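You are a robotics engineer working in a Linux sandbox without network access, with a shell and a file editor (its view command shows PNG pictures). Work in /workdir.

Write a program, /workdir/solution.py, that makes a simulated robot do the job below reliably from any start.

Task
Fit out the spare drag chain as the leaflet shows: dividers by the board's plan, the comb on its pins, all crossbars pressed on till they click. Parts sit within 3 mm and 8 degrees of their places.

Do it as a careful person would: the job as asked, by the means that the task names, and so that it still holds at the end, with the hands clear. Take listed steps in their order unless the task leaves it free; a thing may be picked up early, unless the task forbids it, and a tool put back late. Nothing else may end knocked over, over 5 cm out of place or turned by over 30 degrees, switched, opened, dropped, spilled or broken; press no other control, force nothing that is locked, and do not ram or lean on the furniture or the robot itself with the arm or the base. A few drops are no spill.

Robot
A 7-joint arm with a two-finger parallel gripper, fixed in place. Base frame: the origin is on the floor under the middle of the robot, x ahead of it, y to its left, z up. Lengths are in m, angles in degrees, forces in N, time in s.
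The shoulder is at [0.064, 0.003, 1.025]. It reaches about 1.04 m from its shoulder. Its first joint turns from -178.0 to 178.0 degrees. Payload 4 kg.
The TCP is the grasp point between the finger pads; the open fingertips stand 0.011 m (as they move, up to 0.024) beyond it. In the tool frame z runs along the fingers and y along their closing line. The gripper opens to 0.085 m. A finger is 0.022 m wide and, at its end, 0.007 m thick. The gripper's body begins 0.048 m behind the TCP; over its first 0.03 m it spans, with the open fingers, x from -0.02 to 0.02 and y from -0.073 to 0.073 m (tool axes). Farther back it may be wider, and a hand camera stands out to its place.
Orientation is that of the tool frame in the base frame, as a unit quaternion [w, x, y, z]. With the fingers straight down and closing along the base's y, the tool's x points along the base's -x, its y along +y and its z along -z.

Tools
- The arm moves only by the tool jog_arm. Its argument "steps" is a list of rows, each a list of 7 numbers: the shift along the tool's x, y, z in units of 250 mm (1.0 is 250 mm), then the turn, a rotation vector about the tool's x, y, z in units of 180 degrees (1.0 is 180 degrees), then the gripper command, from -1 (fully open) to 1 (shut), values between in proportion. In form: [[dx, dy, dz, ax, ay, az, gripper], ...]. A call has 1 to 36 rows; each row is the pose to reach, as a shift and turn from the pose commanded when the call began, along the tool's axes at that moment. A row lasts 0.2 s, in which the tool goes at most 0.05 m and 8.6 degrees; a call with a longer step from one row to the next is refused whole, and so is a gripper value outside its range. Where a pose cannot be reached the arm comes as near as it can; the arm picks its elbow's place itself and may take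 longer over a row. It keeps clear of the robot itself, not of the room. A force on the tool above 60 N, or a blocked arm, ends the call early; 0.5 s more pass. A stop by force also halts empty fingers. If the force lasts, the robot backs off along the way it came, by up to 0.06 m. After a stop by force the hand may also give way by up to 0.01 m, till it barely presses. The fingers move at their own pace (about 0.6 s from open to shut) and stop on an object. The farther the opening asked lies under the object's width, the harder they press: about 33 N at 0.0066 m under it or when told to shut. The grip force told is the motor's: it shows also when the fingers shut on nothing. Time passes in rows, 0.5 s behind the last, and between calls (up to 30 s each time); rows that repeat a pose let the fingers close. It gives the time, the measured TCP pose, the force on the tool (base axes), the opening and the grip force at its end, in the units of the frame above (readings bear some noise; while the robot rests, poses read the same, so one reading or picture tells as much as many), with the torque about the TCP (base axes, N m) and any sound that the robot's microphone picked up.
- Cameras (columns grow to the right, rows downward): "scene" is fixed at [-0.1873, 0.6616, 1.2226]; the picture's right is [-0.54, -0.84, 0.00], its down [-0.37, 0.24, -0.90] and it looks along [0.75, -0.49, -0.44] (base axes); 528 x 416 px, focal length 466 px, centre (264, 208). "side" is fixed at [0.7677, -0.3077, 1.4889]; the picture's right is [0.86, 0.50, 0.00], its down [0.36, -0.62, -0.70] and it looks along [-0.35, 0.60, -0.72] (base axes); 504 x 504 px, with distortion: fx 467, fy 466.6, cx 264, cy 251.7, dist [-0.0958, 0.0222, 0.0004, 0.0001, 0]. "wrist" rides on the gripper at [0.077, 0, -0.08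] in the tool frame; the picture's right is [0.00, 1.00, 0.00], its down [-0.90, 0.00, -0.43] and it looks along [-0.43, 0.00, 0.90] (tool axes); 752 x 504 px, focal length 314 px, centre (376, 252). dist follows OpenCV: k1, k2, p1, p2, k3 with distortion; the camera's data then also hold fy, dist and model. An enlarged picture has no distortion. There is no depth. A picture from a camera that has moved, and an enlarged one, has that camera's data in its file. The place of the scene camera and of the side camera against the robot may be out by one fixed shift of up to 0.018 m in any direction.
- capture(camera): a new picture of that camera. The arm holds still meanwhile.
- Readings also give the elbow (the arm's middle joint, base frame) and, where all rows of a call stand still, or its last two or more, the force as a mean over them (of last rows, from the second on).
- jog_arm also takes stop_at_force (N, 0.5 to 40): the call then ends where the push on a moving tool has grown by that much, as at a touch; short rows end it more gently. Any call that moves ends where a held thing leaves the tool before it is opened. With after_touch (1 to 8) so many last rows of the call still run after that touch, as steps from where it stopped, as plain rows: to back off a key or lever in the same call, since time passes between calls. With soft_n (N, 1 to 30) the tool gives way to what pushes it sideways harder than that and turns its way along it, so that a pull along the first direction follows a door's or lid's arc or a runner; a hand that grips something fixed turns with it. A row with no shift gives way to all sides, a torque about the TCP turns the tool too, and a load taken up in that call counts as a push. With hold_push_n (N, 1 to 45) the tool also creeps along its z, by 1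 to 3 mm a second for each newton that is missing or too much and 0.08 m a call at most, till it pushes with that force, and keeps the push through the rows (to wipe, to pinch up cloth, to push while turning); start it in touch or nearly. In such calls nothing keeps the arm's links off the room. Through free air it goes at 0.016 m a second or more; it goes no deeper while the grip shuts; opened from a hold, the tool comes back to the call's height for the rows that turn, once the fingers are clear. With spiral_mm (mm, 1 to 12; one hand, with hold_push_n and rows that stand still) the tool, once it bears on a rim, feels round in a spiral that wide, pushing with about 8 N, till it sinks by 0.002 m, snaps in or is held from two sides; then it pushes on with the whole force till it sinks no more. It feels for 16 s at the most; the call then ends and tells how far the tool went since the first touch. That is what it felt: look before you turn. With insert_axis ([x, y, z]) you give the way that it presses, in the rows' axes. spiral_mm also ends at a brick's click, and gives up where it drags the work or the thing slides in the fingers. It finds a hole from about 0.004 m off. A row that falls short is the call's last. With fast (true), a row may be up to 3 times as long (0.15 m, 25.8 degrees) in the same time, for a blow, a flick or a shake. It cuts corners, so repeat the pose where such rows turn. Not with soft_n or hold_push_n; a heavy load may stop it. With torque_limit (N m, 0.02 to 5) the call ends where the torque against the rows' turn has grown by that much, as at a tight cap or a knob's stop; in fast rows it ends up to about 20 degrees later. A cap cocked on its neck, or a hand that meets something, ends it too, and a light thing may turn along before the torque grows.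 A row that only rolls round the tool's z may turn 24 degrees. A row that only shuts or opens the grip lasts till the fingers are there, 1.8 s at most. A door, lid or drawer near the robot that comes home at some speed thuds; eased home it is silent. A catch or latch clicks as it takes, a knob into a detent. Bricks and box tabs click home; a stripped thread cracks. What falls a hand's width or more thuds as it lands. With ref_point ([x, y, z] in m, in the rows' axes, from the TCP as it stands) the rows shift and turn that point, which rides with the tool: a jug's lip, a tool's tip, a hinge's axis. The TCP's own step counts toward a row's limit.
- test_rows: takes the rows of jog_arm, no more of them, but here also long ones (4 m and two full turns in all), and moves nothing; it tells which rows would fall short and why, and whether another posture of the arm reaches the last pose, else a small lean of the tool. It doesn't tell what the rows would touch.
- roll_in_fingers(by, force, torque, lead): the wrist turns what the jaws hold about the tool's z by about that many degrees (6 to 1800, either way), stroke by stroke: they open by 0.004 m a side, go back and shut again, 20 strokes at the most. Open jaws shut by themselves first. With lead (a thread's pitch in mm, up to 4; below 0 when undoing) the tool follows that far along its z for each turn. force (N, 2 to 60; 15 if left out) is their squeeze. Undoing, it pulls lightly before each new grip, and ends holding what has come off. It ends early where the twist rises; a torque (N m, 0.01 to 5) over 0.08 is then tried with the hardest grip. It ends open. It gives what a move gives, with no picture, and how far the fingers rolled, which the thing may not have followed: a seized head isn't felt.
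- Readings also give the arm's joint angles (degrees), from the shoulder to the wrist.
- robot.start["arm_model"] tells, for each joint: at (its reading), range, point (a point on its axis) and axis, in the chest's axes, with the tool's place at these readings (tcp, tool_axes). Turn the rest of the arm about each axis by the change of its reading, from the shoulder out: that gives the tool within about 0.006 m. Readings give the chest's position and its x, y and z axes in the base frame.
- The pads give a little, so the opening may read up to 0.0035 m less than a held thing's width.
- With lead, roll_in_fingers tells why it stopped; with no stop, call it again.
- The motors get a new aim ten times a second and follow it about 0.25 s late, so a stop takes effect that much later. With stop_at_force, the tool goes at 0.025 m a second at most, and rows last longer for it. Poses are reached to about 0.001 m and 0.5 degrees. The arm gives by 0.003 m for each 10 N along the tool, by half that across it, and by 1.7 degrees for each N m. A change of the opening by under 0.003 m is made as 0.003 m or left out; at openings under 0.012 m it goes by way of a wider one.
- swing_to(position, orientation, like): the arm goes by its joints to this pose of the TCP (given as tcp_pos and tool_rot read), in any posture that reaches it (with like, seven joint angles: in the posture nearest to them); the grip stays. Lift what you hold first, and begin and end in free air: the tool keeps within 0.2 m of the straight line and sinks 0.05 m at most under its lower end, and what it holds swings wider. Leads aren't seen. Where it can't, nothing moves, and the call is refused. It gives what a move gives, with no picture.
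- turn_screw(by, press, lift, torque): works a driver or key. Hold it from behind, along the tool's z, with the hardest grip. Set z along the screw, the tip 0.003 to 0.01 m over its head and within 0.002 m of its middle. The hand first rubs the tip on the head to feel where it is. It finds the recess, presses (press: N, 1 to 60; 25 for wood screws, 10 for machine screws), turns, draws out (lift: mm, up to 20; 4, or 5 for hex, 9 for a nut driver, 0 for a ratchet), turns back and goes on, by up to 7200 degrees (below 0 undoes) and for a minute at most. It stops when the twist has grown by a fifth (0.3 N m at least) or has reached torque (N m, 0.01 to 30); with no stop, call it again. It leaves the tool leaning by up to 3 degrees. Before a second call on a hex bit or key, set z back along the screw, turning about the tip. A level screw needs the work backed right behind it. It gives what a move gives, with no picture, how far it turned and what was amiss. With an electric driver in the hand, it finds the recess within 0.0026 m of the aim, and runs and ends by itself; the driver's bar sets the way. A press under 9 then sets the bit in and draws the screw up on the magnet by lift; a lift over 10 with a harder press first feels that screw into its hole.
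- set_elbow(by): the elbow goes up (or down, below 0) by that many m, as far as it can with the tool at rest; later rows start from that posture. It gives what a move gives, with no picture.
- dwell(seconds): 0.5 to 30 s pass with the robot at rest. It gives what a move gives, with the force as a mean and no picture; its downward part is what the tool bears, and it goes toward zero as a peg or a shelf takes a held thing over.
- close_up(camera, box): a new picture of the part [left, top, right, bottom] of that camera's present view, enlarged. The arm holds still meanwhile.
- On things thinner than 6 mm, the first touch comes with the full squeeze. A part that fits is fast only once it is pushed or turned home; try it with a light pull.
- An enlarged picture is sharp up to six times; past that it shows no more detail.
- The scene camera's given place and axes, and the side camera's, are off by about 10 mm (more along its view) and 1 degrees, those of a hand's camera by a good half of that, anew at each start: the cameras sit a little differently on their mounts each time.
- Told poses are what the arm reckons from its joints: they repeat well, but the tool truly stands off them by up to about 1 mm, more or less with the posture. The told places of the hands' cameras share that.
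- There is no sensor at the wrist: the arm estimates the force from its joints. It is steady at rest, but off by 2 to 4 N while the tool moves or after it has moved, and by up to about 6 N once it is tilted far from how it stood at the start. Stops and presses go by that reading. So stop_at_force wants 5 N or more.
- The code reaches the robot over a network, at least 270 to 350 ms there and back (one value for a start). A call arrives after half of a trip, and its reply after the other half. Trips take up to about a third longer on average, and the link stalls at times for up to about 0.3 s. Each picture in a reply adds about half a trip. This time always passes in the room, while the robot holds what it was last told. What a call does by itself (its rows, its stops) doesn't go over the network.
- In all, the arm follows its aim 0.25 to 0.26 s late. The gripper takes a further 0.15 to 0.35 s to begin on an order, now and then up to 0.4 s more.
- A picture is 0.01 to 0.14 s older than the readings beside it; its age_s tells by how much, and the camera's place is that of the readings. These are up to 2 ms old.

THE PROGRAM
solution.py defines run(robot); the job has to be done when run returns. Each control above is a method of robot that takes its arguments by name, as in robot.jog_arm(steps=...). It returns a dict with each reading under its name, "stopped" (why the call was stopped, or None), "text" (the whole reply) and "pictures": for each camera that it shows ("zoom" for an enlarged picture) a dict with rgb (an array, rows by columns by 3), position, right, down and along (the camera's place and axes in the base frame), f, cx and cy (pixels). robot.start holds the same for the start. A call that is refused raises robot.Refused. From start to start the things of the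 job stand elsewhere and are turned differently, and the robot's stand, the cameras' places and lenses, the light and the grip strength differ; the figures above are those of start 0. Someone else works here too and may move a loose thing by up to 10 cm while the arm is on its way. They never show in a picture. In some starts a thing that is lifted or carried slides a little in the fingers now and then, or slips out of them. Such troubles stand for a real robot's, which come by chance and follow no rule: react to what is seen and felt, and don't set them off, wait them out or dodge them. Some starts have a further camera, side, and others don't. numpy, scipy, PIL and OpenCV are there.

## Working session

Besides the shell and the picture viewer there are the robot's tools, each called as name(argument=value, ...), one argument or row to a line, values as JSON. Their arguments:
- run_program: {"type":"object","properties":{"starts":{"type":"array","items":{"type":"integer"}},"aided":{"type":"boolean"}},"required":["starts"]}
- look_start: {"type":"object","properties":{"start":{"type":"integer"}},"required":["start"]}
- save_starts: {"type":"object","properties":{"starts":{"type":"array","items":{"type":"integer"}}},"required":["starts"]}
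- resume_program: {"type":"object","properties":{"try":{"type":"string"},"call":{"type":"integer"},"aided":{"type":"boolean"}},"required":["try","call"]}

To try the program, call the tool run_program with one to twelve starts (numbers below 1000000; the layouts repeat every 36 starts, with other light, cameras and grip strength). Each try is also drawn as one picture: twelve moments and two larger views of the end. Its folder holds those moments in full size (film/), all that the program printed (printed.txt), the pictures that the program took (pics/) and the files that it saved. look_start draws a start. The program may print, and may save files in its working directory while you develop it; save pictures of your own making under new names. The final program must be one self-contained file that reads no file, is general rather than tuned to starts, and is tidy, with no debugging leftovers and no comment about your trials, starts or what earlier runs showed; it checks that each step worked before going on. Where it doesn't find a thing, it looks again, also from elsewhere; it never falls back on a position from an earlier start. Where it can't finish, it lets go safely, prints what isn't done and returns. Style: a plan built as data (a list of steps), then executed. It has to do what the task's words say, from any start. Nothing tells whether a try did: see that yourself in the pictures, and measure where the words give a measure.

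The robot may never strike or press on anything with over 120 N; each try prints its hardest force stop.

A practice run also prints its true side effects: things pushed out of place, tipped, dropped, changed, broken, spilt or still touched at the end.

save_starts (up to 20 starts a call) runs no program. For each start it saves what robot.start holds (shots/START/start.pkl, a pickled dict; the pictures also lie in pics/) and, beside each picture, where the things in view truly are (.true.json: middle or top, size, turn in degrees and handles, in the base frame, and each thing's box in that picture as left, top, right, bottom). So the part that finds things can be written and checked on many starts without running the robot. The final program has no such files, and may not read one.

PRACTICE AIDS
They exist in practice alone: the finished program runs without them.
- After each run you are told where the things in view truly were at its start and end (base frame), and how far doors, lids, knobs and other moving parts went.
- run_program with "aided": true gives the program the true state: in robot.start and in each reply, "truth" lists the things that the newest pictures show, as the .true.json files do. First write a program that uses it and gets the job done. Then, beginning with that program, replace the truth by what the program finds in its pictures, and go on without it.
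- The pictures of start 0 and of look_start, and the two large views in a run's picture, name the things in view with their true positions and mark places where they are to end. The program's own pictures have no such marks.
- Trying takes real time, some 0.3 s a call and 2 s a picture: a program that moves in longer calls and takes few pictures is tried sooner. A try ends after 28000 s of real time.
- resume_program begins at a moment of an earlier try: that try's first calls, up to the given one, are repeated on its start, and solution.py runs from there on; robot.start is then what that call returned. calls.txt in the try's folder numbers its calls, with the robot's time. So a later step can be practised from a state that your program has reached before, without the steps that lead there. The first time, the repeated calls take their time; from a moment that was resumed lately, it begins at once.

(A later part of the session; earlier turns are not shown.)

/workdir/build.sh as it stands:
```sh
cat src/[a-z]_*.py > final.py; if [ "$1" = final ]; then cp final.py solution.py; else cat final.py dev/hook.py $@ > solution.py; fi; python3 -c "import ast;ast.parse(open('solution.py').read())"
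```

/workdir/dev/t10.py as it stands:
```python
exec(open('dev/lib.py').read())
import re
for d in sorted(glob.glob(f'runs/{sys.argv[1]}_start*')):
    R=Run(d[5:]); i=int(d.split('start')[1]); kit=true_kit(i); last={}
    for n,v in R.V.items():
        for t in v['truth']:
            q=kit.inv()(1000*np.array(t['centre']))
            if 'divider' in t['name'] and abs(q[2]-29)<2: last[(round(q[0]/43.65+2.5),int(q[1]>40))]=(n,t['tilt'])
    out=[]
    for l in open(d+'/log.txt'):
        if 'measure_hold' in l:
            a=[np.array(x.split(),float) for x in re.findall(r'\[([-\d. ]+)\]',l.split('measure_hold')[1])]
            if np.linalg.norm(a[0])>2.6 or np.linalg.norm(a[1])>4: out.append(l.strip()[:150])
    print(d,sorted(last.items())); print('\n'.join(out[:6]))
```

run_program(
  starts=[222,228,229,230,231,232,233,234,235,236,237,238],
  aided=true,
)

```text
start 222: the program ran to its end; ended at 917 s after 456 calls; force stops 0; side effects: none; picture: runs/037_start222/film.png
truly, at the start (base frame, m): yellow divider middle [0.23, 0.661, 0.764], turned -45.0 degrees; yellow divider middle [0.194, 0.697, 0.764], turned -45.0 degrees; yellow divider middle [0.17, 0.601, 0.764], turned -45.0 degrees; yellow divider middle [0.134, 0.636, 0.764], turned -45.0 degrees; yellow divider middle [0.11, 0.541, 0.764], turned -45.0 degrees; yellow divider middle [0.074, 0.576, 0.764], turned -45.0 degrees; strain relief comb middle [0.158, 0.499, 0.762], turned -59.0 degrees; blue crossbar middle [0.547, 0.422, 0.754], turned -17.0 degrees; blue crossbar middle [0.552, 0.314, 0.754], turned -179.0 degrees; blue crossbar middle [0.642, 0.262, 0.745], turned -4.0 degrees; blue crossbar middle [0.384, 0.25, 0.754], turned -112.0 degrees; blue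 crossbar middle [0.449, 0.23, 0.754], turned -45.0 degrees; blue crossbar middle [0.547, 0.185, 0.75], turned 36.0 degrees; chain kit board middle [0.318, 0.445, 0.748], turned -45.0 degrees; spare drag chain middle [0.346, 0.474, 0.775], turned -45.0 degrees
truly, at the end (base frame, m): yellow divider middle [0.339, 0.497, 0.778], turned -45.0 degrees; yellow divider middle [0.261, 0.543, 0.778], turned -45.0 degrees; yellow divider middle [0.415, 0.389, 0.778], turned -45.0 degrees; yellow divider middle [0.354, 0.451, 0.778], turned -45.0 degrees; yellow divider middle [0.277, 0.559, 0.778], turned -45.0 degrees; yellow divider middle [0.431, 0.405, 0.778], turned -45.0 degrees; strain relief comb middle [0.241, 0.579, 0.778], turned -45.0 degrees; blue crossbar middle [0.424, 0.397, 0.801], turned -45.0 degrees; blue crossbar middle [0.362, 0.459, 0.801], turned 135.0 degrees; blue crossbar middle [0.393, 0.428, 0.801], turned 135.0 degrees; blue crossbar middle [0.269, 0.551, 0.801], turned 135.0 degrees; blue crossbar middle [0.3, 0.52, 0.801], turned -45.0 degrees; blue crossbar middle [0.331, 0.489, 0.801], turned 135.0 degrees; spare drag chain middle [0.346, 0.474, 0.775], turned -45.0 degrees; chain kit board middle [0.318, 0.446, 0.748], turned -45.0 degrees; chain leaflet middle [0.556, 0.691, 0.873], turned -53.0 degrees
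The drag chain is fitted out.

start 228: the program ran to its end; ended at 861 s after 455 calls; force stops 0; side effects: none; picture: runs/037_start228/film.png
truly, at the start (base frame, m): yellow divider middle [0.301, 0.661, 0.764], turned -45.0 degrees; yellow divider middle [0.265, 0.696, 0.764], turned -45.0 degrees; yellow divider middle [0.24, 0.601, 0.764], turned -45.0 degrees; yellow divider middle [0.205, 0.636, 0.764], turned -45.0 degrees; yellow divider middle [0.18, 0.541, 0.764], turned -45.0 degrees; yellow divider middle [0.145, 0.576, 0.764], turned -45.0 degrees; strain relief comb middle [0.289, 0.467, 0.762], turned -178.0 degrees; blue crossbar middle [0.559, 0.333, 0.754], turned 137.0 degrees; blue crossbar middle [0.652, 0.368, 0.754], turned 131.0 degrees; blue crossbar middle [0.64, 0.192, 0.745], turned -25.0 degrees; blue crossbar middle [0.416, 0.29, 0.754], turned -16.0 degrees; blue crossbar middle [0.52, 0.23, 0.754], turned -45.0 degrees; blue crossbar middle [0.547, 0.169, 0.754], turned 71.0 degrees; chain kit board middle [0.389, 0.445, 0.748], turned -45.0 degrees
truly, at the end (base frame, m): yellow divider middle [0.41, 0.497, 0.778], turned -45.0 degrees; yellow divider middle [0.333, 0.544, 0.778], turned -45.0 degrees; yellow divider middle [0.487, 0.389, 0.778], turned -45.0 degrees; yellow divider middle [0.425, 0.451, 0.778], turned -45.0 degrees; yellow divider middle [0.347, 0.559, 0.778], turned -45.0 degrees; yellow divider middle [0.502, 0.405, 0.778], turned -45.0 degrees; strain relief comb middle [0.311, 0.579, 0.778], turned 135.0 degrees; blue crossbar middle [0.433, 0.459, 0.801], turned 135.0 degrees; blue crossbar middle [0.494, 0.397, 0.801], turned 135.0 degrees; blue crossbar middle [0.464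, 0.428, 0.801], turned -45.0 degrees; blue crossbar middle [0.34, 0.551, 0.801], turned -45.0 degrees; blue crossbar middle [0.371, 0.52, 0.801], turned -45.0 degrees; blue crossbar middle [0.402, 0.489, 0.801], turned 135.0 degrees; spare drag chain middle [0.417, 0.474, 0.775], turned -45.0 degrees; chain kit board middle [0.389, 0.446, 0.748], turned -45.0 degrees; chain leaflet middle [0.648, 0.674, 0.873], turned -50.0 degrees
The drag chain is fitted out.

start 229: the program ran to its end; ended at 871 s after 449 calls; force stops 0; side effects: none; picture: runs/037_start229/film.png
truly, at the start (base frame, m): yellow divider middle [0.336, 0.555, 0.764], turned -45.0 degrees; yellow divider middle [0.301, 0.59, 0.764], turned -45.0 degrees; yellow divider middle [0.276, 0.495, 0.764], turned -45.0 degrees; yellow divider middle [0.24, 0.53, 0.764], turned -45.0 degrees; yellow divider middle [0.216, 0.435, 0.764], turned -45.0 degrees; yellow divider middle [0.18, 0.47, 0.764], turned -45.0 degrees; strain relief comb middle [0.209, 0.37, 0.762], turned -175.0 degrees; blue crossbar middle [0.619, 0.244, 0.754], turned -45.0 degrees; blue crossbar middle [0.647, 0.216, 0.754], turned -45.0 degrees; blue crossbar middle [0.673, 0.156, 0.754], turned 30.0 degrees; blue crossbar middle [0.441, 0.128, 0.754], turned 75.0 degrees; blue crossbar middle [0.467, 0.065, 0.752], turned -41.0 degrees; blue crossbar middle [0.543, 0.035, 0.754], turned 104.0 degrees; chain kit board middle [0.424, 0.339, 0.748], turned -45.0 degrees; spare drag chain middle [0.453, 0.368, 0.775], turned -45.0 degrees
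truly, at the end (base frame, m): yellow divider middle [0.446, 0.391, 0.778], turned -45.0 degrees; yellow divider middle [0.368, 0.438, 0.778], turned -45.0 degrees; yellow divider middle [0.523, 0.283, 0.778], turned -45.0 degrees; yellow divider middle [0.46, 0.345, 0.778], turned -45.0 degrees; yellow divider middle [0.384, 0.453, 0.778], turned -45.0 degrees; yellow divider middle [0.538, 0.298, 0.778], turned -45.0 degrees; strain relief comb middle [0.348, 0.473, 0.778], turned 135.0 degrees; blue crossbar middle [0.468, 0.352, 0.801], turned -45.0 degrees; blue crossbar middle [0.499, 0.322, 0.801], turned -45.0 degrees; blue crossbar middle [0.53, 0.291, 0.801], turned 135.0 degrees; blue crossbar middle [0.376, 0.445, 0.801], turned 135.0 degrees; blue crossbar middle [0.407, 0.414, 0.801], turned -45.0 degrees; blue crossbar middle [0.437, 0.383, 0.801], turned 135.0 degrees; spare drag chain middle [0.453, 0.368, 0.775], turned -45.0 degrees; chain kit board middle [0.424, 0.34, 0.748], turned -45.0 degrees; chain leaflet middle [0.694, 0.538, 0.873], turned -44.0 degrees
The drag chain is fitted out.

start 230: the program ran to its end; ended at 942 s after 481 calls; force stops 0; side effects: none; picture: runs/037_start230/film.png
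truly, at the start (base frame, m): yellow divider middle [0.265, 0.626, 0.764], turned -45.0 degrees; yellow divider middle [0.23, 0.661, 0.764], turned -45.0 degrees; yellow divider middle [0.205, 0.566, 0.764], turned -45.0 degrees; yellow divider middle [0.17, 0.601, 0.764], turned -45.0 degrees; yellow divider middle [0.145, 0.506, 0.764], turned -45.0 degrees; yellow divider middle [0.11, 0.541, 0.764], turned -45.0 degrees; strain relief comb middle [0.276, 0.365, 0.762], turned 118.0 degrees; blue crossbar middle [0.584, 0.382, 0.754], turned 76.0 degrees; blue crossbar middle [0.576, 0.286, 0.754], turned -45.0 degrees; blue crossbar middle [0.652, 0.242, 0.748], turned -158.0 degrees; blue crossbar middle [0.443, 0.214, 0.754], turned -54.0 degrees; blue crossbar middle [0.479, 0.156, 0.754], turned -78.0 degrees; blue crossbar middle [0.612, 0.148, 0.745], turned 114.0 degrees; chain kit board middle [0.354, 0.41, 0.748], turned -45.0 degrees; spare drag chain middle [0.382, 0.438, 0.775], turned -45.0 degrees
truly, at the end (base frame, m): yellow divider middle [0.374, 0.462, 0.778], turned -45.0 degrees; yellow divider middle [0.297, 0.508, 0.778], turned -45.0 degrees; yellow divider middle [0.451, 0.354, 0.778], turned -46.0 degrees; yellow divider middle [0.39, 0.415, 0.778], turned -45.0 degrees; yellow divider middle [0.313, 0.524, 0.778], turned -45.0 degrees; yellow divider middle [0.467, 0.369, 0.778], turned -45.0 degrees; strain relief comb middle [0.277, 0.543, 0.778], turned 135.0 degrees; blue crossbar middle [0.459, 0.361, 0.801], turned 135.0 degrees; blue crossbar middle [0.397, 0.423, 0.801], turned -46.0 degrees; blue crossbar middle [0.428, 0.392, 0.801], turned 135.0 degrees; blue crossbar middle [0.305, 0.516, 0.801], turned -45.0 degrees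; blue crossbar middle [0.336, 0.485, 0.801], turned -45.0 degrees; blue crossbar middle [0.367, 0.454, 0.801], turned 135.0 degrees; spare drag chain middle [0.382, 0.439, 0.775], turned -45.0 degrees; chain kit board middle [0.354, 0.41, 0.748], turned -45.0 degrees; chain leaflet middle [0.605, 0.634, 0.873], turned -57.0 degrees
The drag chain is fitted out.

start 231: the program ran to its end; ended at 1011 s after 500 calls; force stops 0; side effects: none; picture: runs/037_start231/film.png
truly, at the start (base frame, m): yellow divider middle [0.23, 0.59, 0.764], turned -45.0 degrees; yellow divider middle [0.194, 0.626, 0.764], turned -45.0 degrees; yellow divider middle [0.17, 0.53, 0.764], turned -45.0 degrees; yellow divider middle [0.134, 0.566, 0.764], turned -45.0 degrees; yellow divider middle [0.11, 0.47, 0.764], turned -45.0 degrees; yellow divider middle [0.074, 0.506, 0.764], turned -45.0 degrees; strain relief comb middle [0.218, 0.344, 0.762], turned 42.0 degrees; blue crossbar middle [0.513, 0.279, 0.754], turned -45.0 degrees; blue crossbar middle [0.541, 0.251, 0.754], turned -45.0 degrees; blue crossbar middle [0.579, 0.174, 0.751], turned 166.0 degrees; blue crossbar middle [0.363, 0.177, 0.754], turned 171.0 degrees; blue crossbar middle [0.41, 0.109, 0.754], turned -135.0 degrees; blue crossbar middle [0.538, 0.093, 0.745], turned 54.0 degrees; spare drag chain middle [0.346, 0.403, 0.775], turned -45.0 degrees; chain kit board middle [0.318, 0.375, 0.748], turned -45.0 degrees; green hose plug middle [0.68, 0.177, 0.747], turned -45.0 degrees
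truly, at the end (base frame, m): yellow divider middle [0.339, 0.426, 0.778], turned -45.0 degrees; yellow divider middle [0.262, 0.473, 0.778], turned -45.0 degrees; yellow divider middle [0.416, 0.319, 0.778], turned -45.0 degrees; yellow divider middle [0.354, 0.38, 0.778], turned -45.0 degrees; yellow divider middle [0.277, 0.488, 0.778], turned -45.0 degrees; yellow divider middle [0.431, 0.334, 0.778], turned -45.0 degrees; strain relief comb middle [0.241, 0.508, 0.778], turned -45.0 degrees; blue crossbar middle [0.393, 0.357, 0.801], turned -45.0 degrees; blue crossbar middle [0.424, 0.326, 0.801], turned -45.0 degrees; blue crossbar middle [0.362, 0.388, 0.801], turned 135.0 degrees; blue crossbar middle [0.27, 0.48, 0.801], turned 135.0 degrees; blue crossbar middle [0.3, 0.449, 0.801], turned 135.0 degrees; blue crossbar middle [0.331, 0.419, 0.801], turned 135.0 degrees; spare drag chain middle [0.347, 0.403, 0.775], turned -45.0 degrees; chain kit board middle [0.318, 0.375, 0.748], turned -45.0 degrees; chain leaflet middle [0.57, 0.542, 0.873], turned -39.0 degrees
Trying again: the crossbar is no longer where it was.
The drag chain is fitted out.

start 232: the program ran to its end; ended at 892 s after 471 calls; force stops 0; side effects: none; picture: runs/037_start232/film.png
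truly, at the start (base frame, m): yellow divider middle [0.336, 0.555, 0.764], turned -45.0 degrees; yellow divider middle [0.301, 0.59, 0.764], turned -45.0 degrees; yellow divider middle [0.276, 0.495, 0.764], turned -45.0 degrees; yellow divider middle [0.24, 0.53, 0.764], turned -45.0 degrees; yellow divider middle [0.216, 0.435, 0.764], turned -45.0 degrees; yellow divider middle [0.18, 0.47, 0.764], turned -45.0 degrees; strain relief comb middle [0.223, 0.351, 0.762], turned -5.0 degrees; blue crossbar middle [0.619, 0.244, 0.754], turned -45.0 degrees; blue crossbar middle [0.647, 0.216, 0.754], turned -45.0 degrees; blue crossbar middle [0.675, 0.187, 0.754], turned -45.0 degrees; blue crossbar middle [0.437, 0.08, 0.745], turned 32.0 degrees; blue crossbar middle [0.575, 0.134, 0.754], turned 145.0 degrees; blue crossbar middle [0.641, 0.083, 0.751], turned 47.0 degrees; spare drag chain middle [0.453, 0.368, 0.775], turned -45.0 degrees; chain kit board middle [0.424, 0.339, 0.748], turned -45.0 degrees; chain leaflet middle [0.608, 0.541, 0.873], turned -42.0 degrees
truly, at the end (base frame, m): yellow divider middle [0.445, 0.392, 0.778], turned -45.0 degrees; yellow divider middle [0.368, 0.437, 0.778], turned -45.0 degrees; yellow divider middle [0.522, 0.283, 0.778], turned -45.0 degrees; yellow divider middle [0.461, 0.345, 0.778], turned -45.0 degrees; yellow divider middle [0.384, 0.453, 0.778], turned -44.0 degrees; yellow divider middle [0.538, 0.298, 0.778], turned -45.0 degrees; strain relief comb middle [0.348, 0.473, 0.778], turned -45.0 degrees; blue crossbar middle [0.468, 0.352, 0.801], turned -45.0 degrees; blue crossbar middle [0.499, 0.322, 0.801], turned -45.0 degrees; blue crossbar middle [0.53, 0.291, 0.801], turned -45.0 degrees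; blue crossbar middle [0.376, 0.445, 0.801], turned 135.0 degrees; blue crossbar middle [0.406, 0.414, 0.801], turned 135.0 degrees; blue crossbar middle [0.437, 0.383, 0.801], turned 135.0 degrees; spare drag chain middle [0.453, 0.368, 0.775], turned -45.0 degrees; chain kit board middle [0.424, 0.339, 0.748], turned -45.0 degrees; chain leaflet middle [0.608, 0.541, 0.873], turned -42.0 degrees
The drag chain is fitted out.

start 233: the program ran to its end; ended at 983 s after 511 calls; force stops 0; side effects: none; picture: runs/037_start233/film.png
truly, at the start (base frame, m): yellow divider middle [0.371, 0.59, 0.764], turned -45.0 degrees; yellow divider middle [0.336, 0.626, 0.764], turned -45.0 degrees; yellow divider middle [0.311, 0.53, 0.764], turned -45.0 degrees; yellow divider middle [0.276, 0.566, 0.764], turned -45.0 degrees; yellow divider middle [0.251, 0.47, 0.764], turned -45.0 degrees; yellow divider middle [0.216, 0.506, 0.764], turned -45.0 degrees; strain relief comb middle [0.332, 0.357, 0.762], turned 141.0 degrees; blue crossbar middle [0.636, 0.25, 0.754], turned -77.0 degrees; blue crossbar middle [0.76, 0.319, 0.751], turned -11.0 degrees; blue crossbar middle [0.757, 0.205, 0.751], turned 10.0 degrees; blue crossbar middle [0.562, 0.187, 0.754], turned -45.0 degrees; blue crossbar middle [0.59, 0.159, 0.754], turned -45.0 degrees; blue crossbar middle [0.628, 0.109, 0.754], turned 0.0 degrees; chain kit board middle [0.46, 0.375, 0.748], turned -45.0 degrees; spare drag chain middle [0.488, 0.403, 0.775], turned -45.0 degrees; green hose plug middle [0.821, 0.177, 0.747], turned -45.0 degrees
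truly, at the end (base frame, m): yellow divider middle [0.481, 0.426, 0.778], turned -45.0 degrees; yellow divider middle [0.403, 0.472, 0.778], turned -45.0 degrees; yellow divider middle [0.558, 0.318, 0.778], turned -45.0 degrees; yellow divider middle [0.496, 0.38, 0.778], turned -45.0 degrees; yellow divider middle [0.419, 0.489, 0.778], turned -45.0 degrees; yellow divider middle [0.573, 0.334, 0.778], turned -45.0 degrees; strain relief comb middle [0.383, 0.509, 0.778], turned 135.0 degrees; blue crossbar middle [0.504, 0.388, 0.801], turned -45.0 degrees; blue crossbar middle [0.565, 0.326, 0.801], turned 135.0 degrees; blue crossbar middle [0.534, 0.357, 0.801], turned -45.0 degrees; blue crossbar middle [0.411, 0.48, 0.801], turned -45.0 degrees; blue crossbar middle [0.442, 0.449, 0.801], turned -45.0 degrees; blue crossbar middle [0.473, 0.419, 0.801], turned -45.0 degrees; spare drag chain middle [0.488, 0.403, 0.775], turned -45.0 degrees; chain kit board middle [0.46, 0.375, 0.748], turned -45.0 degrees; chain leaflet middle [0.619, 0.637, 0.873], turned -52.0 degrees
Trying again: the crossbar is no longer where it was.
The drag chain is fitted out.

start 234: the program ran to its end; ended at 912 s after 479 calls; force stops 0; side effects: none; picture: runs/037_start234/film.png
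truly, at the start (base frame, m): yellow divider middle [0.301, 0.59, 0.764], turned -45.0 degrees; yellow divider middle [0.265, 0.626, 0.764], turned -45.0 degrees; yellow divider middle [0.24, 0.53, 0.764], turned -45.0 degrees; yellow divider middle [0.205, 0.566, 0.764], turned -45.0 degrees; yellow divider middle [0.18, 0.47, 0.764], turned -45.0 degrees; yellow divider middle [0.145, 0.506, 0.764], turned -45.0 degrees; strain relief comb middle [0.201, 0.417, 0.762], turned 51.0 degrees; blue crossbar middle [0.583, 0.279, 0.754], turned -45.0 degrees; blue crossbar middle [0.689, 0.316, 0.751], turned -4.0 degrees; blue crossbar middle [0.638, 0.195, 0.754], turned -79.0 degrees; blue crossbar middle [0.445, 0.24, 0.754], turned 74.0 degrees; blue crossbar middle [0.52, 0.159, 0.754], turned -45.0 degrees; blue crossbar middle [0.587, 0.106, 0.751], turned 1.0 degrees; chain kit board middle [0.389, 0.375, 0.748], turned -45.0 degrees; spare drag chain middle [0.417, 0.403, 0.775], turned -45.0 degrees; green hose plug middle [0.75, 0.177, 0.747], turned -45.0 degrees
truly, at the end (base frame, m): yellow divider middle [0.41, 0.426, 0.778], turned -46.0 degrees; yellow divider middle [0.333, 0.472, 0.778], turned -46.0 degrees; yellow divider middle [0.487, 0.319, 0.778], turned -46.0 degrees; yellow divider middle [0.425, 0.38, 0.778], turned -45.0 degrees; yellow divider middle [0.349, 0.488, 0.778], turned -45.0 degrees; yellow divider middle [0.502, 0.333, 0.778], turned -45.0 degrees; strain relief comb middle [0.312, 0.508, 0.778], turned -45.0 degrees; blue crossbar middle [0.433, 0.388, 0.801], turned -45.0 degrees; blue crossbar middle [0.494, 0.326, 0.801], turned 135.0 degrees; blue crossbar middle [0.464, 0.357, 0.801], turned -45.0 degrees;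 blue crossbar middle [0.34, 0.48, 0.801], turned 134.0 degrees; blue crossbar middle [0.371, 0.449, 0.801], turned -45.0 degrees; blue crossbar middle [0.402, 0.419, 0.801], turned 135.0 degrees; spare drag chain middle [0.417, 0.403, 0.775], turned -45.0 degrees; chain kit board middle [0.389, 0.375, 0.748], turned -45.0 degrees; chain leaflet middle [0.527, 0.642, 0.873], turned -40.0 degrees
The drag chain is fitted out.

start 235: the program ran to its end; ended at 897 s after 460 calls; force stops 0; side effects: none; picture: runs/037_start235/film.png
truly, at the start (base frame, m): yellow divider middle [0.371, 0.661, 0.764], turned -45.0 degrees; yellow divider middle [0.336, 0.696, 0.764], turned -45.0 degrees; yellow divider middle [0.311, 0.601, 0.764], turned -45.0 degrees; yellow divider middle [0.276, 0.636, 0.764], turned -45.0 degrees; yellow divider middle [0.251, 0.541, 0.764], turned -45.0 degrees; yellow divider middle [0.216, 0.576, 0.764], turned -45.0 degrees; strain relief comb middle [0.303, 0.516, 0.762], turned 28.0 degrees; blue crossbar middle [0.653, 0.36, 0.754], turned 137.0 degrees; blue crossbar middle [0.682, 0.322, 0.754], turned -45.0 degrees; blue crossbar middle [0.773, 0.267, 0.745], turned 159.0 degrees; blue crossbar middle [0.533, 0.273, 0.754], turned 57.0 degrees; blue crossbar middle [0.532, 0.189, 0.754], turned -176.0 degrees; blue crossbar middle [0.662, 0.15, 0.745], turned 157.0 degrees; chain kit board middle [0.46, 0.445, 0.748], turned -45.0 degrees; spare drag chain middle [0.488, 0.474, 0.775], turned -45.0 degrees
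truly, at the end (base frame, m): yellow divider middle [0.481, 0.497, 0.778], turned -45.0 degrees; yellow divider middle [0.404, 0.543, 0.778], turned -44.0 degrees; yellow divider middle [0.558, 0.389, 0.778], turned -45.0 degrees; yellow divider middle [0.496, 0.451, 0.778], turned -45.0 degrees; yellow divider middle [0.419, 0.559, 0.778], turned -45.0 degrees; yellow divider middle [0.573, 0.405, 0.778], turned -45.0 degrees; strain relief comb middle [0.383, 0.58, 0.778], turned -45.0 degrees; blue crossbar middle [0.504, 0.459, 0.801], turned 135.0 degrees; blue crossbar middle [0.534, 0.428, 0.801], turned -45.0 degrees; blue crossbar middle [0.565, 0.397, 0.801], turned 135.0 degrees; blue crossbar middle [0.442, 0.52, 0.801], turned -45.0 degrees; blue crossbar middle [0.411, 0.551, 0.801], turned -45.0 degrees; blue crossbar middle [0.473, 0.489, 0.801], turned 135.0 degrees; spare drag chain middle [0.488, 0.474, 0.775], turned -45.0 degrees; chain kit board middle [0.46, 0.446, 0.748], turned -45.0 degrees; chain leaflet middle [0.747, 0.635, 0.873], turned -59.0 degrees
Trying again: the crossbar is no longer where it was.
The drag chain is fitted out.

start 236: the program ran to its end; ended at 862 s after 438 calls; force stops 0; side effects: none; picture: runs/037_start236/film.png
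truly, at the start (base frame, m): yellow divider middle [0.58, 0.305, 0.764], turned -90.0 degrees; yellow divider middle [0.58, 0.355, 0.764], turned -90.0 degrees; yellow divider middle [0.495, 0.305, 0.764], turned -90.0 degrees; yellow divider middle [0.495, 0.355, 0.764], turned -90.0 degrees; yellow divider middle [0.41, 0.305, 0.764], turned -90.0 degrees; yellow divider middle [0.41, 0.355, 0.764], turned -90.0 degrees; strain relief comb middle [0.354, 0.123, 0.762], turned -85.0 degrees; blue crossbar middle [0.603, -0.11, 0.754], turned 79.0 degrees; blue crossbar middle [0.56, -0.155, 0.754], turned -90.0 degrees; blue crossbar middle [0.568, -0.228, 0.752], turned -55.0 degrees; blue crossbar middle [0.382, -0.061, 0.754], turned 94.0 degrees; blue crossbar middle [0.43, -0.155, 0.754], turned -90.0 degrees; blue crossbar middle [0.387, -0.279, 0.745], turned -125.0 degrees; green hose plug middle [0.606, -0.305, 0.747], turned -90.0 degrees; green hose plug middle [0.606, -0.351, 0.747], turned -90.0 degrees; red hose plug middle [0.606, -0.395, 0.747], turned -90.0 degrees
truly, at the end (base frame, m): yellow divider middle [0.541, 0.112, 0.778], turned -90.0 degrees; yellow divider middle [0.519, 0.2, 0.778], turned -89.0 degrees; yellow divider middle [0.519, -0.019, 0.778], turned -90.0 degrees; yellow divider middle [0.519, 0.068, 0.778], turned -90.0 degrees; yellow divider middle [0.541, 0.2, 0.778], turned -90.0 degrees; yellow divider middle [0.541, -0.018, 0.778], turned -90.0 degrees; strain relief comb middle [0.53, 0.24, 0.778], turned -90.0 degrees; blue crossbar middle [0.53, 0.025, 0.801], turned 90.0 degrees; blue crossbar middle [0.53, 0.069, 0.801], turned -90.0 degrees; blue crossbar middle [0.53, -0.019, 0.801], turned -90.0 degrees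; blue crossbar middle [0.53, 0.199, 0.801], turned 90.0 degrees; blue crossbar middle [0.53, 0.156, 0.801], turned -90.0 degrees; blue crossbar middle [0.53, 0.112, 0.801], turned -90.0 degrees; spare drag chain middle [0.53, 0.09, 0.775], turned -90.0 degrees; chain kit board middle [0.49, 0.09, 0.748], turned -90.0 degrees; chain leaflet middle [0.797, 0.167, 0.873], turned -99.0 degrees
The drag chain is fitted out.

start 237: the program ran to its end; ended at 1015 s after 530 calls; force stops 0; side effects: none; picture: runs/037_start237/film.png
truly, at the start (base frame, m): yellow divider middle [0.301, 0.661, 0.764], turned -45.0 degrees; yellow divider middle [0.265, 0.696, 0.764], turned -45.0 degrees; yellow divider middle [0.24, 0.601, 0.764], turned -45.0 degrees; yellow divider middle [0.205, 0.636, 0.764], turned -45.0 degrees; yellow divider middle [0.18, 0.541, 0.764], turned -45.0 degrees; yellow divider middle [0.145, 0.576, 0.764], turned -45.0 degrees; strain relief comb middle [0.254, 0.429, 0.762], turned -12.0 degrees; blue crossbar middle [0.583, 0.35, 0.754], turned -45.0 degrees; blue crossbar middle [0.636, 0.349, 0.754], turned -51.0 degrees; blue crossbar middle [0.695, 0.32, 0.754], turned -61.0 degrees; blue crossbar middle [0.491, 0.258, 0.754], turned -45.0 degrees; blue crossbar middle [0.538, 0.21, 0.754], turned -7.0 degrees; blue crossbar middle [0.595, 0.139, 0.745], turned -79.0 degrees
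truly, at the end (base frame, m): yellow divider middle [0.41, 0.498, 0.778], turned -45.0 degrees; yellow divider middle [0.332, 0.544, 0.778], turned 135.0 degrees; yellow divider middle [0.487, 0.39, 0.778], turned -45.0 degrees; yellow divider middle [0.425, 0.451, 0.778], turned -45.0 degrees; yellow divider middle [0.348, 0.559, 0.778], turned -44.0 degrees; yellow divider middle [0.502, 0.405, 0.778], turned -45.0 degrees; strain relief comb middle [0.312, 0.58, 0.778], turned -45.0 degrees; blue crossbar middle [0.433, 0.459, 0.801], turned -45.0 degrees; blue crossbar middle [0.464, 0.428, 0.801], turned -45.0 degrees; blue crossbar middle [0.494, 0.397, 0.801], turned -45.0 degrees; blue crossbar middle [0.34, 0.551, 0.801], turned -45.0 degrees; blue crossbar middle [0.371, 0.52, 0.801], turned -45.0 degrees; blue crossbar middle [0.402, 0.489, 0.801], turned -45.0 degrees; spare drag chain middle [0.417, 0.474, 0.775], turned -45.0 degrees; chain kit board middle [0.389, 0.446, 0.748], turned -45.0 degrees; chain leaflet middle [0.674, 0.634, 0.873], turned -37.0 degrees
Trying again: a divider slipped out of the fingers.
Trying again: a crossbar slipped out of the fingers.
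The drag chain is fitted out.

start 238: the program ran to its end; ended at 939 s after 499 calls; force stops 0; side effects: none; picture: runs/037_start238/film.png
truly, at the start (base frame, m): yellow divider middle [0.442, 0.59, 0.764], turned -45.0 degrees; yellow divider middle [0.407, 0.626, 0.764], turned -45.0 degrees; yellow divider middle [0.382, 0.53, 0.764], turned -45.0 degrees; yellow divider middle [0.346, 0.566, 0.764], turned -45.0 degrees; yellow divider middle [0.322, 0.47, 0.764], turned -45.0 degrees; yellow divider middle [0.286, 0.506, 0.764], turned -45.0 degrees; strain relief comb middle [0.473, 0.346, 0.762], turned 69.0 degrees; blue crossbar middle [0.725, 0.279, 0.754], turned -45.0 degrees; blue crossbar middle [0.753, 0.251, 0.754], turned -45.0 degrees; blue crossbar middle [0.769, 0.172, 0.754], turned 42.0 degrees; blue crossbar middle [0.528, 0.211, 0.754], turned 43.0 degrees; blue crossbar middle [0.661, 0.159, 0.754], turned -45.0 degrees; blue crossbar middle [0.637, 0.054, 0.754], turned -17.0 degrees; chain kit board middle [0.53, 0.375, 0.748], turned -45.0 degrees; spare drag chain middle [0.559, 0.403, 0.775], turned -45.0 degrees
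truly, at the end (base frame, m): yellow divider middle [0.552, 0.427, 0.778], turned -45.0 degrees; yellow divider middle [0.475, 0.473, 0.778], turned -45.0 degrees; yellow divider middle [0.629, 0.318, 0.778], turned -45.0 degrees; yellow divider middle [0.567, 0.381, 0.778], turned -44.0 degrees; yellow divider middle [0.49, 0.489, 0.778], turned -45.0 degrees; yellow divider middle [0.644, 0.334, 0.778], turned -45.0 degrees; strain relief comb middle [0.454, 0.509, 0.778], turned -45.0 degrees; blue crossbar middle [0.574, 0.388, 0.801], turned -45.0 degrees; blue crossbar middle [0.636, 0.326, 0.801], turned -45.0 degrees; blue crossbar middle [0.605, 0.357, 0.801], turned 135.0 degrees; blue crossbar middle [0.482, 0.48, 0.801], turned -45.0 degrees; blue crossbar middle [0.544, 0.419, 0.801], turned -45.0 degrees; blue crossbar middle [0.513, 0.45, 0.801], turned 135.0 degrees; spare drag chain middle [0.559, 0.403, 0.775], turned -45.0 degrees; chain kit board middle [0.531, 0.375, 0.748], turned -45.0 degrees; chain leaflet middle [0.733, 0.64, 0.873], turned -37.0 degrees
Trying again: the crossbar did not click.
The drag chain is fitted out.
```

```bash
cd /workdir && export OMP_NUM_THREADS=1; python3 dev/t10.py 037 2>&1 | tail -14; n=$(grep -n "STEP press" runs/037_start238/log.txt | cut -d: -f1 | tr '\n' ' '); echo $n; grep -n -B14 -A26 "labels" runs/037_start238/log.txt | tail -n +30 | cut -c1-190 | head -70
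```

```text
runs/037_start232 [((0, 0), (470, 0)), ((0, 1), (470, 0)), ((2, 1), (470, 0)), ((3, 0), (470, 0)), ((5, 0), (470, 0)), ((5, 1), (470, 0))]

runs/037_start233 [((0, 0), (510, 0)), ((0, 1), (510, 0)), ((2, 1), (510, 0)), ((3, 0), (510, 0)), ((5, 0), (510, 0)), ((5, 1), (510, 0))]

runs/037_start234 [((0, 0), (478, 0)), ((0, 1), (478, 0)), ((2, 1), (478, 0)), ((3, 0), (478, 0)), ((5, 0), (478, 0)), ((5, 1), (478, 0))]

runs/037_start235 [((0, 0), (459, 0)), ((0, 1), (459, 0)), ((2, 1), (459, 0)), ((3, 0), (459, 0)), ((5, 0), (459, 0)), ((5, 1), (459, 0))]

runs/037_start236 [((0, 0), (437, 0)), ((0, 1), (437, 0)), ((2, 1), (437, 0)), ((3, 0), (437, 0)), ((5, 0), (437, 0)), ((5, 1), (437, 0))]

runs/037_start237 [((0, 0), (529, 0)), ((0, 1), (529, 0)), ((2, 1), (529, 0)), ((3, 0), (529, 0)), ((5, 0), (529, 0)), ((5, 1), (529, 0))]

runs/037_start238 [((0, 0), (498, 0)), ((0, 1), (498, 0)), ((2, 1), (498, 0)), ((3, 0), (498, 0)), ((5, 0), (498, 0)), ((5, 1), (498, 0))]

90 106 145 163 180 200
101-[257 513s]     shut 16.0 [ 302.3 -149.2    3.1] yaw -61.2 pitch -7.4 roll -172.3
102-[258 515s]     picked w 16.0 J [ 26.  51.  41.  90. -51.  49. -71.]
103-[260 521s]     measure_slide crossbar [-2.  -0.2 -0.2] [-0.  0. -0.] merit 0.77  |true-est [-0.1  0.5  1.7] yaw -180 tilt 1
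104-[262 525s]     push: over aim [0.1 0.7 3. ] F [ 1.5 -1.1  4.5]
105-[269 536s]     is_seen_in crossbar [ 2.3 -0.1  0.7] [0.1 0.4 0.1] merit 0.83  |true-est [-0.5  0.1 -0.1] yaw -180 tilt 0
106-[269 536s] STEP press crossbar [-65.  40.  53.]
107-[274 545s]     push: over aim [0.3 1.1 7. ] F [ 2.5 -2.  11.1]
108-[275 547s]     push: over aim [0.3 1.1 9.5] F [ 2.4 -3.7 15.4]
109-[276 548s]     push: over aim [ 0.3  1.1 12. ] F [ 2.4 -4.8 18.2]
110-[277 549s]     push: over aim [ 0.3  1.1 14.5] F [ 2.3 -6.6 22.3]
111-[278 550s]     push: over aim [ 0.2  1.1 16.9] F [ 2.3 -7.7 25.1]
112-[279 552s]     push: over aim [ 0.3  1.2 19.4] F [ 2.4 -9.3 29.2]
113-[280 553s]     push: over aim [ 0.3  1.2 21.9] F [  2.3 -10.6  32. ]
114-[281 554s]     push: over aim [ 0.3  1.4 24.4] F [  2.4 -12.4  36. ]
115:[284 559s] labels [531.  374.8 748.2] -45.11 [-1.9 -4.6  1.2] [-0.05  0.09  0.45] [1.]
116-[292 574s]     ribs 33.8
117-[292 574s]     ribs 0.0
118-[292 574s] inspect True crossbar [-65.6  43.1  52. ] yaw 90.0 pitch 0.0 roll -0.0 [0.69 0.69 0.63 0.69 0.63 0.69 0.63 0.64 0.66 0.66 0.66 0.66 0.63 0.86 0.86 0.65 0.86 0.66 0.86 0.65]  |
119-[292 574s]     grasp cost 0.2 w 16.0/32 pad 220 skew 0 lean 0/0 head 0/0 strain 0.0/0.0 to [-65.5  40.   52.9] yaw 90.0 pitch 0.0 roll 0.0 cpu 0.2
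120-[294 580s]     pick crossbar [ 0.8 -0.3  0.1] [ 0.  -0.3  0.1] merit 0.79  |true-est [-0.6 -0.2 -0.6] yaw -180 tilt 0
121-[300 589s]     shut 16.0 [-65.4  44.7  45.7] yaw 89.8 pitch 0.3 roll -180.0
122-[301 591s]     picked w 16.0 J [ 50.  56.  13.  56. -11.  69.   6.]
123-[303 593s]     measure_slide crossbar [-0.2  0.1  0.6] [-0.  -0.1 -0.1] merit 0.79  |true-est [-0.2 -0.4 -0.1] yaw -180 tilt 1
124-[307 600s]   ! jog_arm stopped in row 7: the force on the tool changed by as much as was asked; the commanded pose now lies on the row's line, as far along as the tool got  None F [-1.1 
125-[307 600s]     push: over aim [0.2 0.8 3.6] F [-1.3 -0.2  4. ]
126-[310 604s] STEP fit crossbar [-65.  40.  53.]
127-[314 610s]     is_seen_in crossbar [-0.4  0.1  0.4] [ 0.1  0.  -0. ] merit 0.80  |true-est [-0.4 -0.1  0.2] yaw -180 tilt 0
128-[319 620s]     push: over aim [-0.4  0.9  8.3] F [-1.6 -3.5 10.5]
129-[320 621s]     push: over aim [-0.3  1.  10.7] F [-1.5 -4.7 13. ]
130-[321 622s]   ! jog_arm None  snap F [-5.9 -3.3 17.7] w 0.0 J [ 49.  56.  11.  57. -10.  68.   6.]
131-[321 622s]     push: over aim [-0.4  0.9 12.1] F [-1.8 -6.5 17.7]
132-[322 624s] STEP fit divider [-22.  51.  30.]
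133-[326 632s]     is_seen_in divider [0.1 0.1 0. ] [-1.8  0.5 -0.3] merit 0.94  |true-est [-0.4  1.2 -0.2] yaw 0 tilt 0
134-[326 632s] STEP fit crossbar [-22.  40.  53.]
135-[330 640s]     ribs 27.9
136-[330 640s]     ribs 0.0
137-[330 640s] inspect True crossbar [244.8 -59.7   5.8] yaw 90.0 pitch -0.0 roll 0.0 [0.74 0.95 0.67]  |true-est [-0.2 -0.1 -0.3] yaw 0 tilt 0
138-[330 640s]     grasp cost 0.4 w 16.0/32 pad 154 skew 0 lean 0/0 head 30/4 strain 0.0/0.0 to [-21.8  40.   52.9] yaw 90.0 pitch 0.0 roll 0.0 cpu 0.3
139-[332 645s]     pick crossbar [0.3 0.  0.1] [-0.  -0.3  0. ] merit 0.96  |true-est [-0.1 -0.3 -0.4] yaw 0 tilt 0
140-[338 655s]     shut 16.0 [244.6 -59.6   4. ] yaw 89.9 pitch 0.1 roll -179.9
141-[339 657s]     picked w 16.0 J [ 20.  56.  11.  64. -11.  61.  37.]
```

```bash
cd /workdir && python3 dev/t31.py | grep -v "^    0[23][0-6]\|^    029"; grep -h "  ! " runs/037_start*/log.txt | grep -v "snap\|click" | cut -c1-110 | awk '{$1="";$2="";print}' | sed 's/F \[.*//' | sed 's/[0-9.]\+/N/g' | sort | uniq -c | sort -rn | head
```

```text
divider 599 595
 lateral [0.   0.09 0.1  0.45 0.94 1.42 1.84]
 z [-4.6  -0.7  -0.3   0.4   1.4   1.81  2.1 ]
 norm [0.1  0.14 0.28 0.73 1.54 2.01 4.81]
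 angle [0.1  0.24 0.36 0.92 2.09 2.71 3.21]
 merit [0.75 0.77 0.85 0.96 0.98 0.98 0.98]
    037_start234 [169 334s]   [-1.6  0.6  1.6] [-0.7 -0.2 -0.5] 0.93 [-1.3 -0.6 -1.3] 0.0
crossbar 508 506
 lateral [0.   0.   0.1  0.36 0.81 1.5  3.2 ]
 z [-2.9  -2.1  -1.8  -0.5   1.    2.18  2.8 ]
 norm [0.   0.2  0.3  0.83 2.08 2.62 3.62]
 angle [0.1  0.1  0.24 0.91 2.14 3.11 8.01]
 merit [0.69 0.73 0.75 0.82 0.89 0.91 0.92]
    037_start222 [435 882s]   [ 0.9 -1.2 -2.1] [ 1.  -0.   0.1] 0.9 [-0.  -0.   2.2] 0.0
    037_start238 [269 536s]   [ 2.3 -0.1  0.7] [0.1 0.4 0.1] 0.83 [-0.5  0.1 -0.1] 0.0
comb 87 87
 lateral [0.1  0.1  0.21 0.54 1.02 1.62 1.88]
 z [-1.1  -1.01 -0.6   0.1   1.37  1.77  2.2 ]
 norm [0.24 0.24 0.32 0.73 1.57 2.2  2.31]
 angle [0.14 0.21 0.3  1.05 2.33 3.48 6.3 ]
 merit [0.59 0.64 0.7  0.81 0.9  0.91 0.92]
    037_start234 [233 456s]   [-0.7 -0.   2.2] [ 1.8 -0.1  0.5] 0.65 [-1.5 -0.7 -1.1] 0.0
     39   ! jog_arm stopped in row N: the force on the tool changed by as much as was asked; the commanded
     10   ! jog_arm stopped in row N: the force on the tool changed by as much as was asked; the commanded p
      4   ! jog_arm None REACH None 
      1   ! jog_arm stopped in row N: the held thing left the tool; the commanded pose is now the measured o
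      1   ! jog_arm stopped in row N: the held thing left the tool; the commanded pose is now the measured
```

```bash
cd /workdir && sh build.sh final && cmp final.py solution.py && grep -c "development logging" solution.py; awk 'length>120' solution.py | wc -l
```

```text
0
0
```

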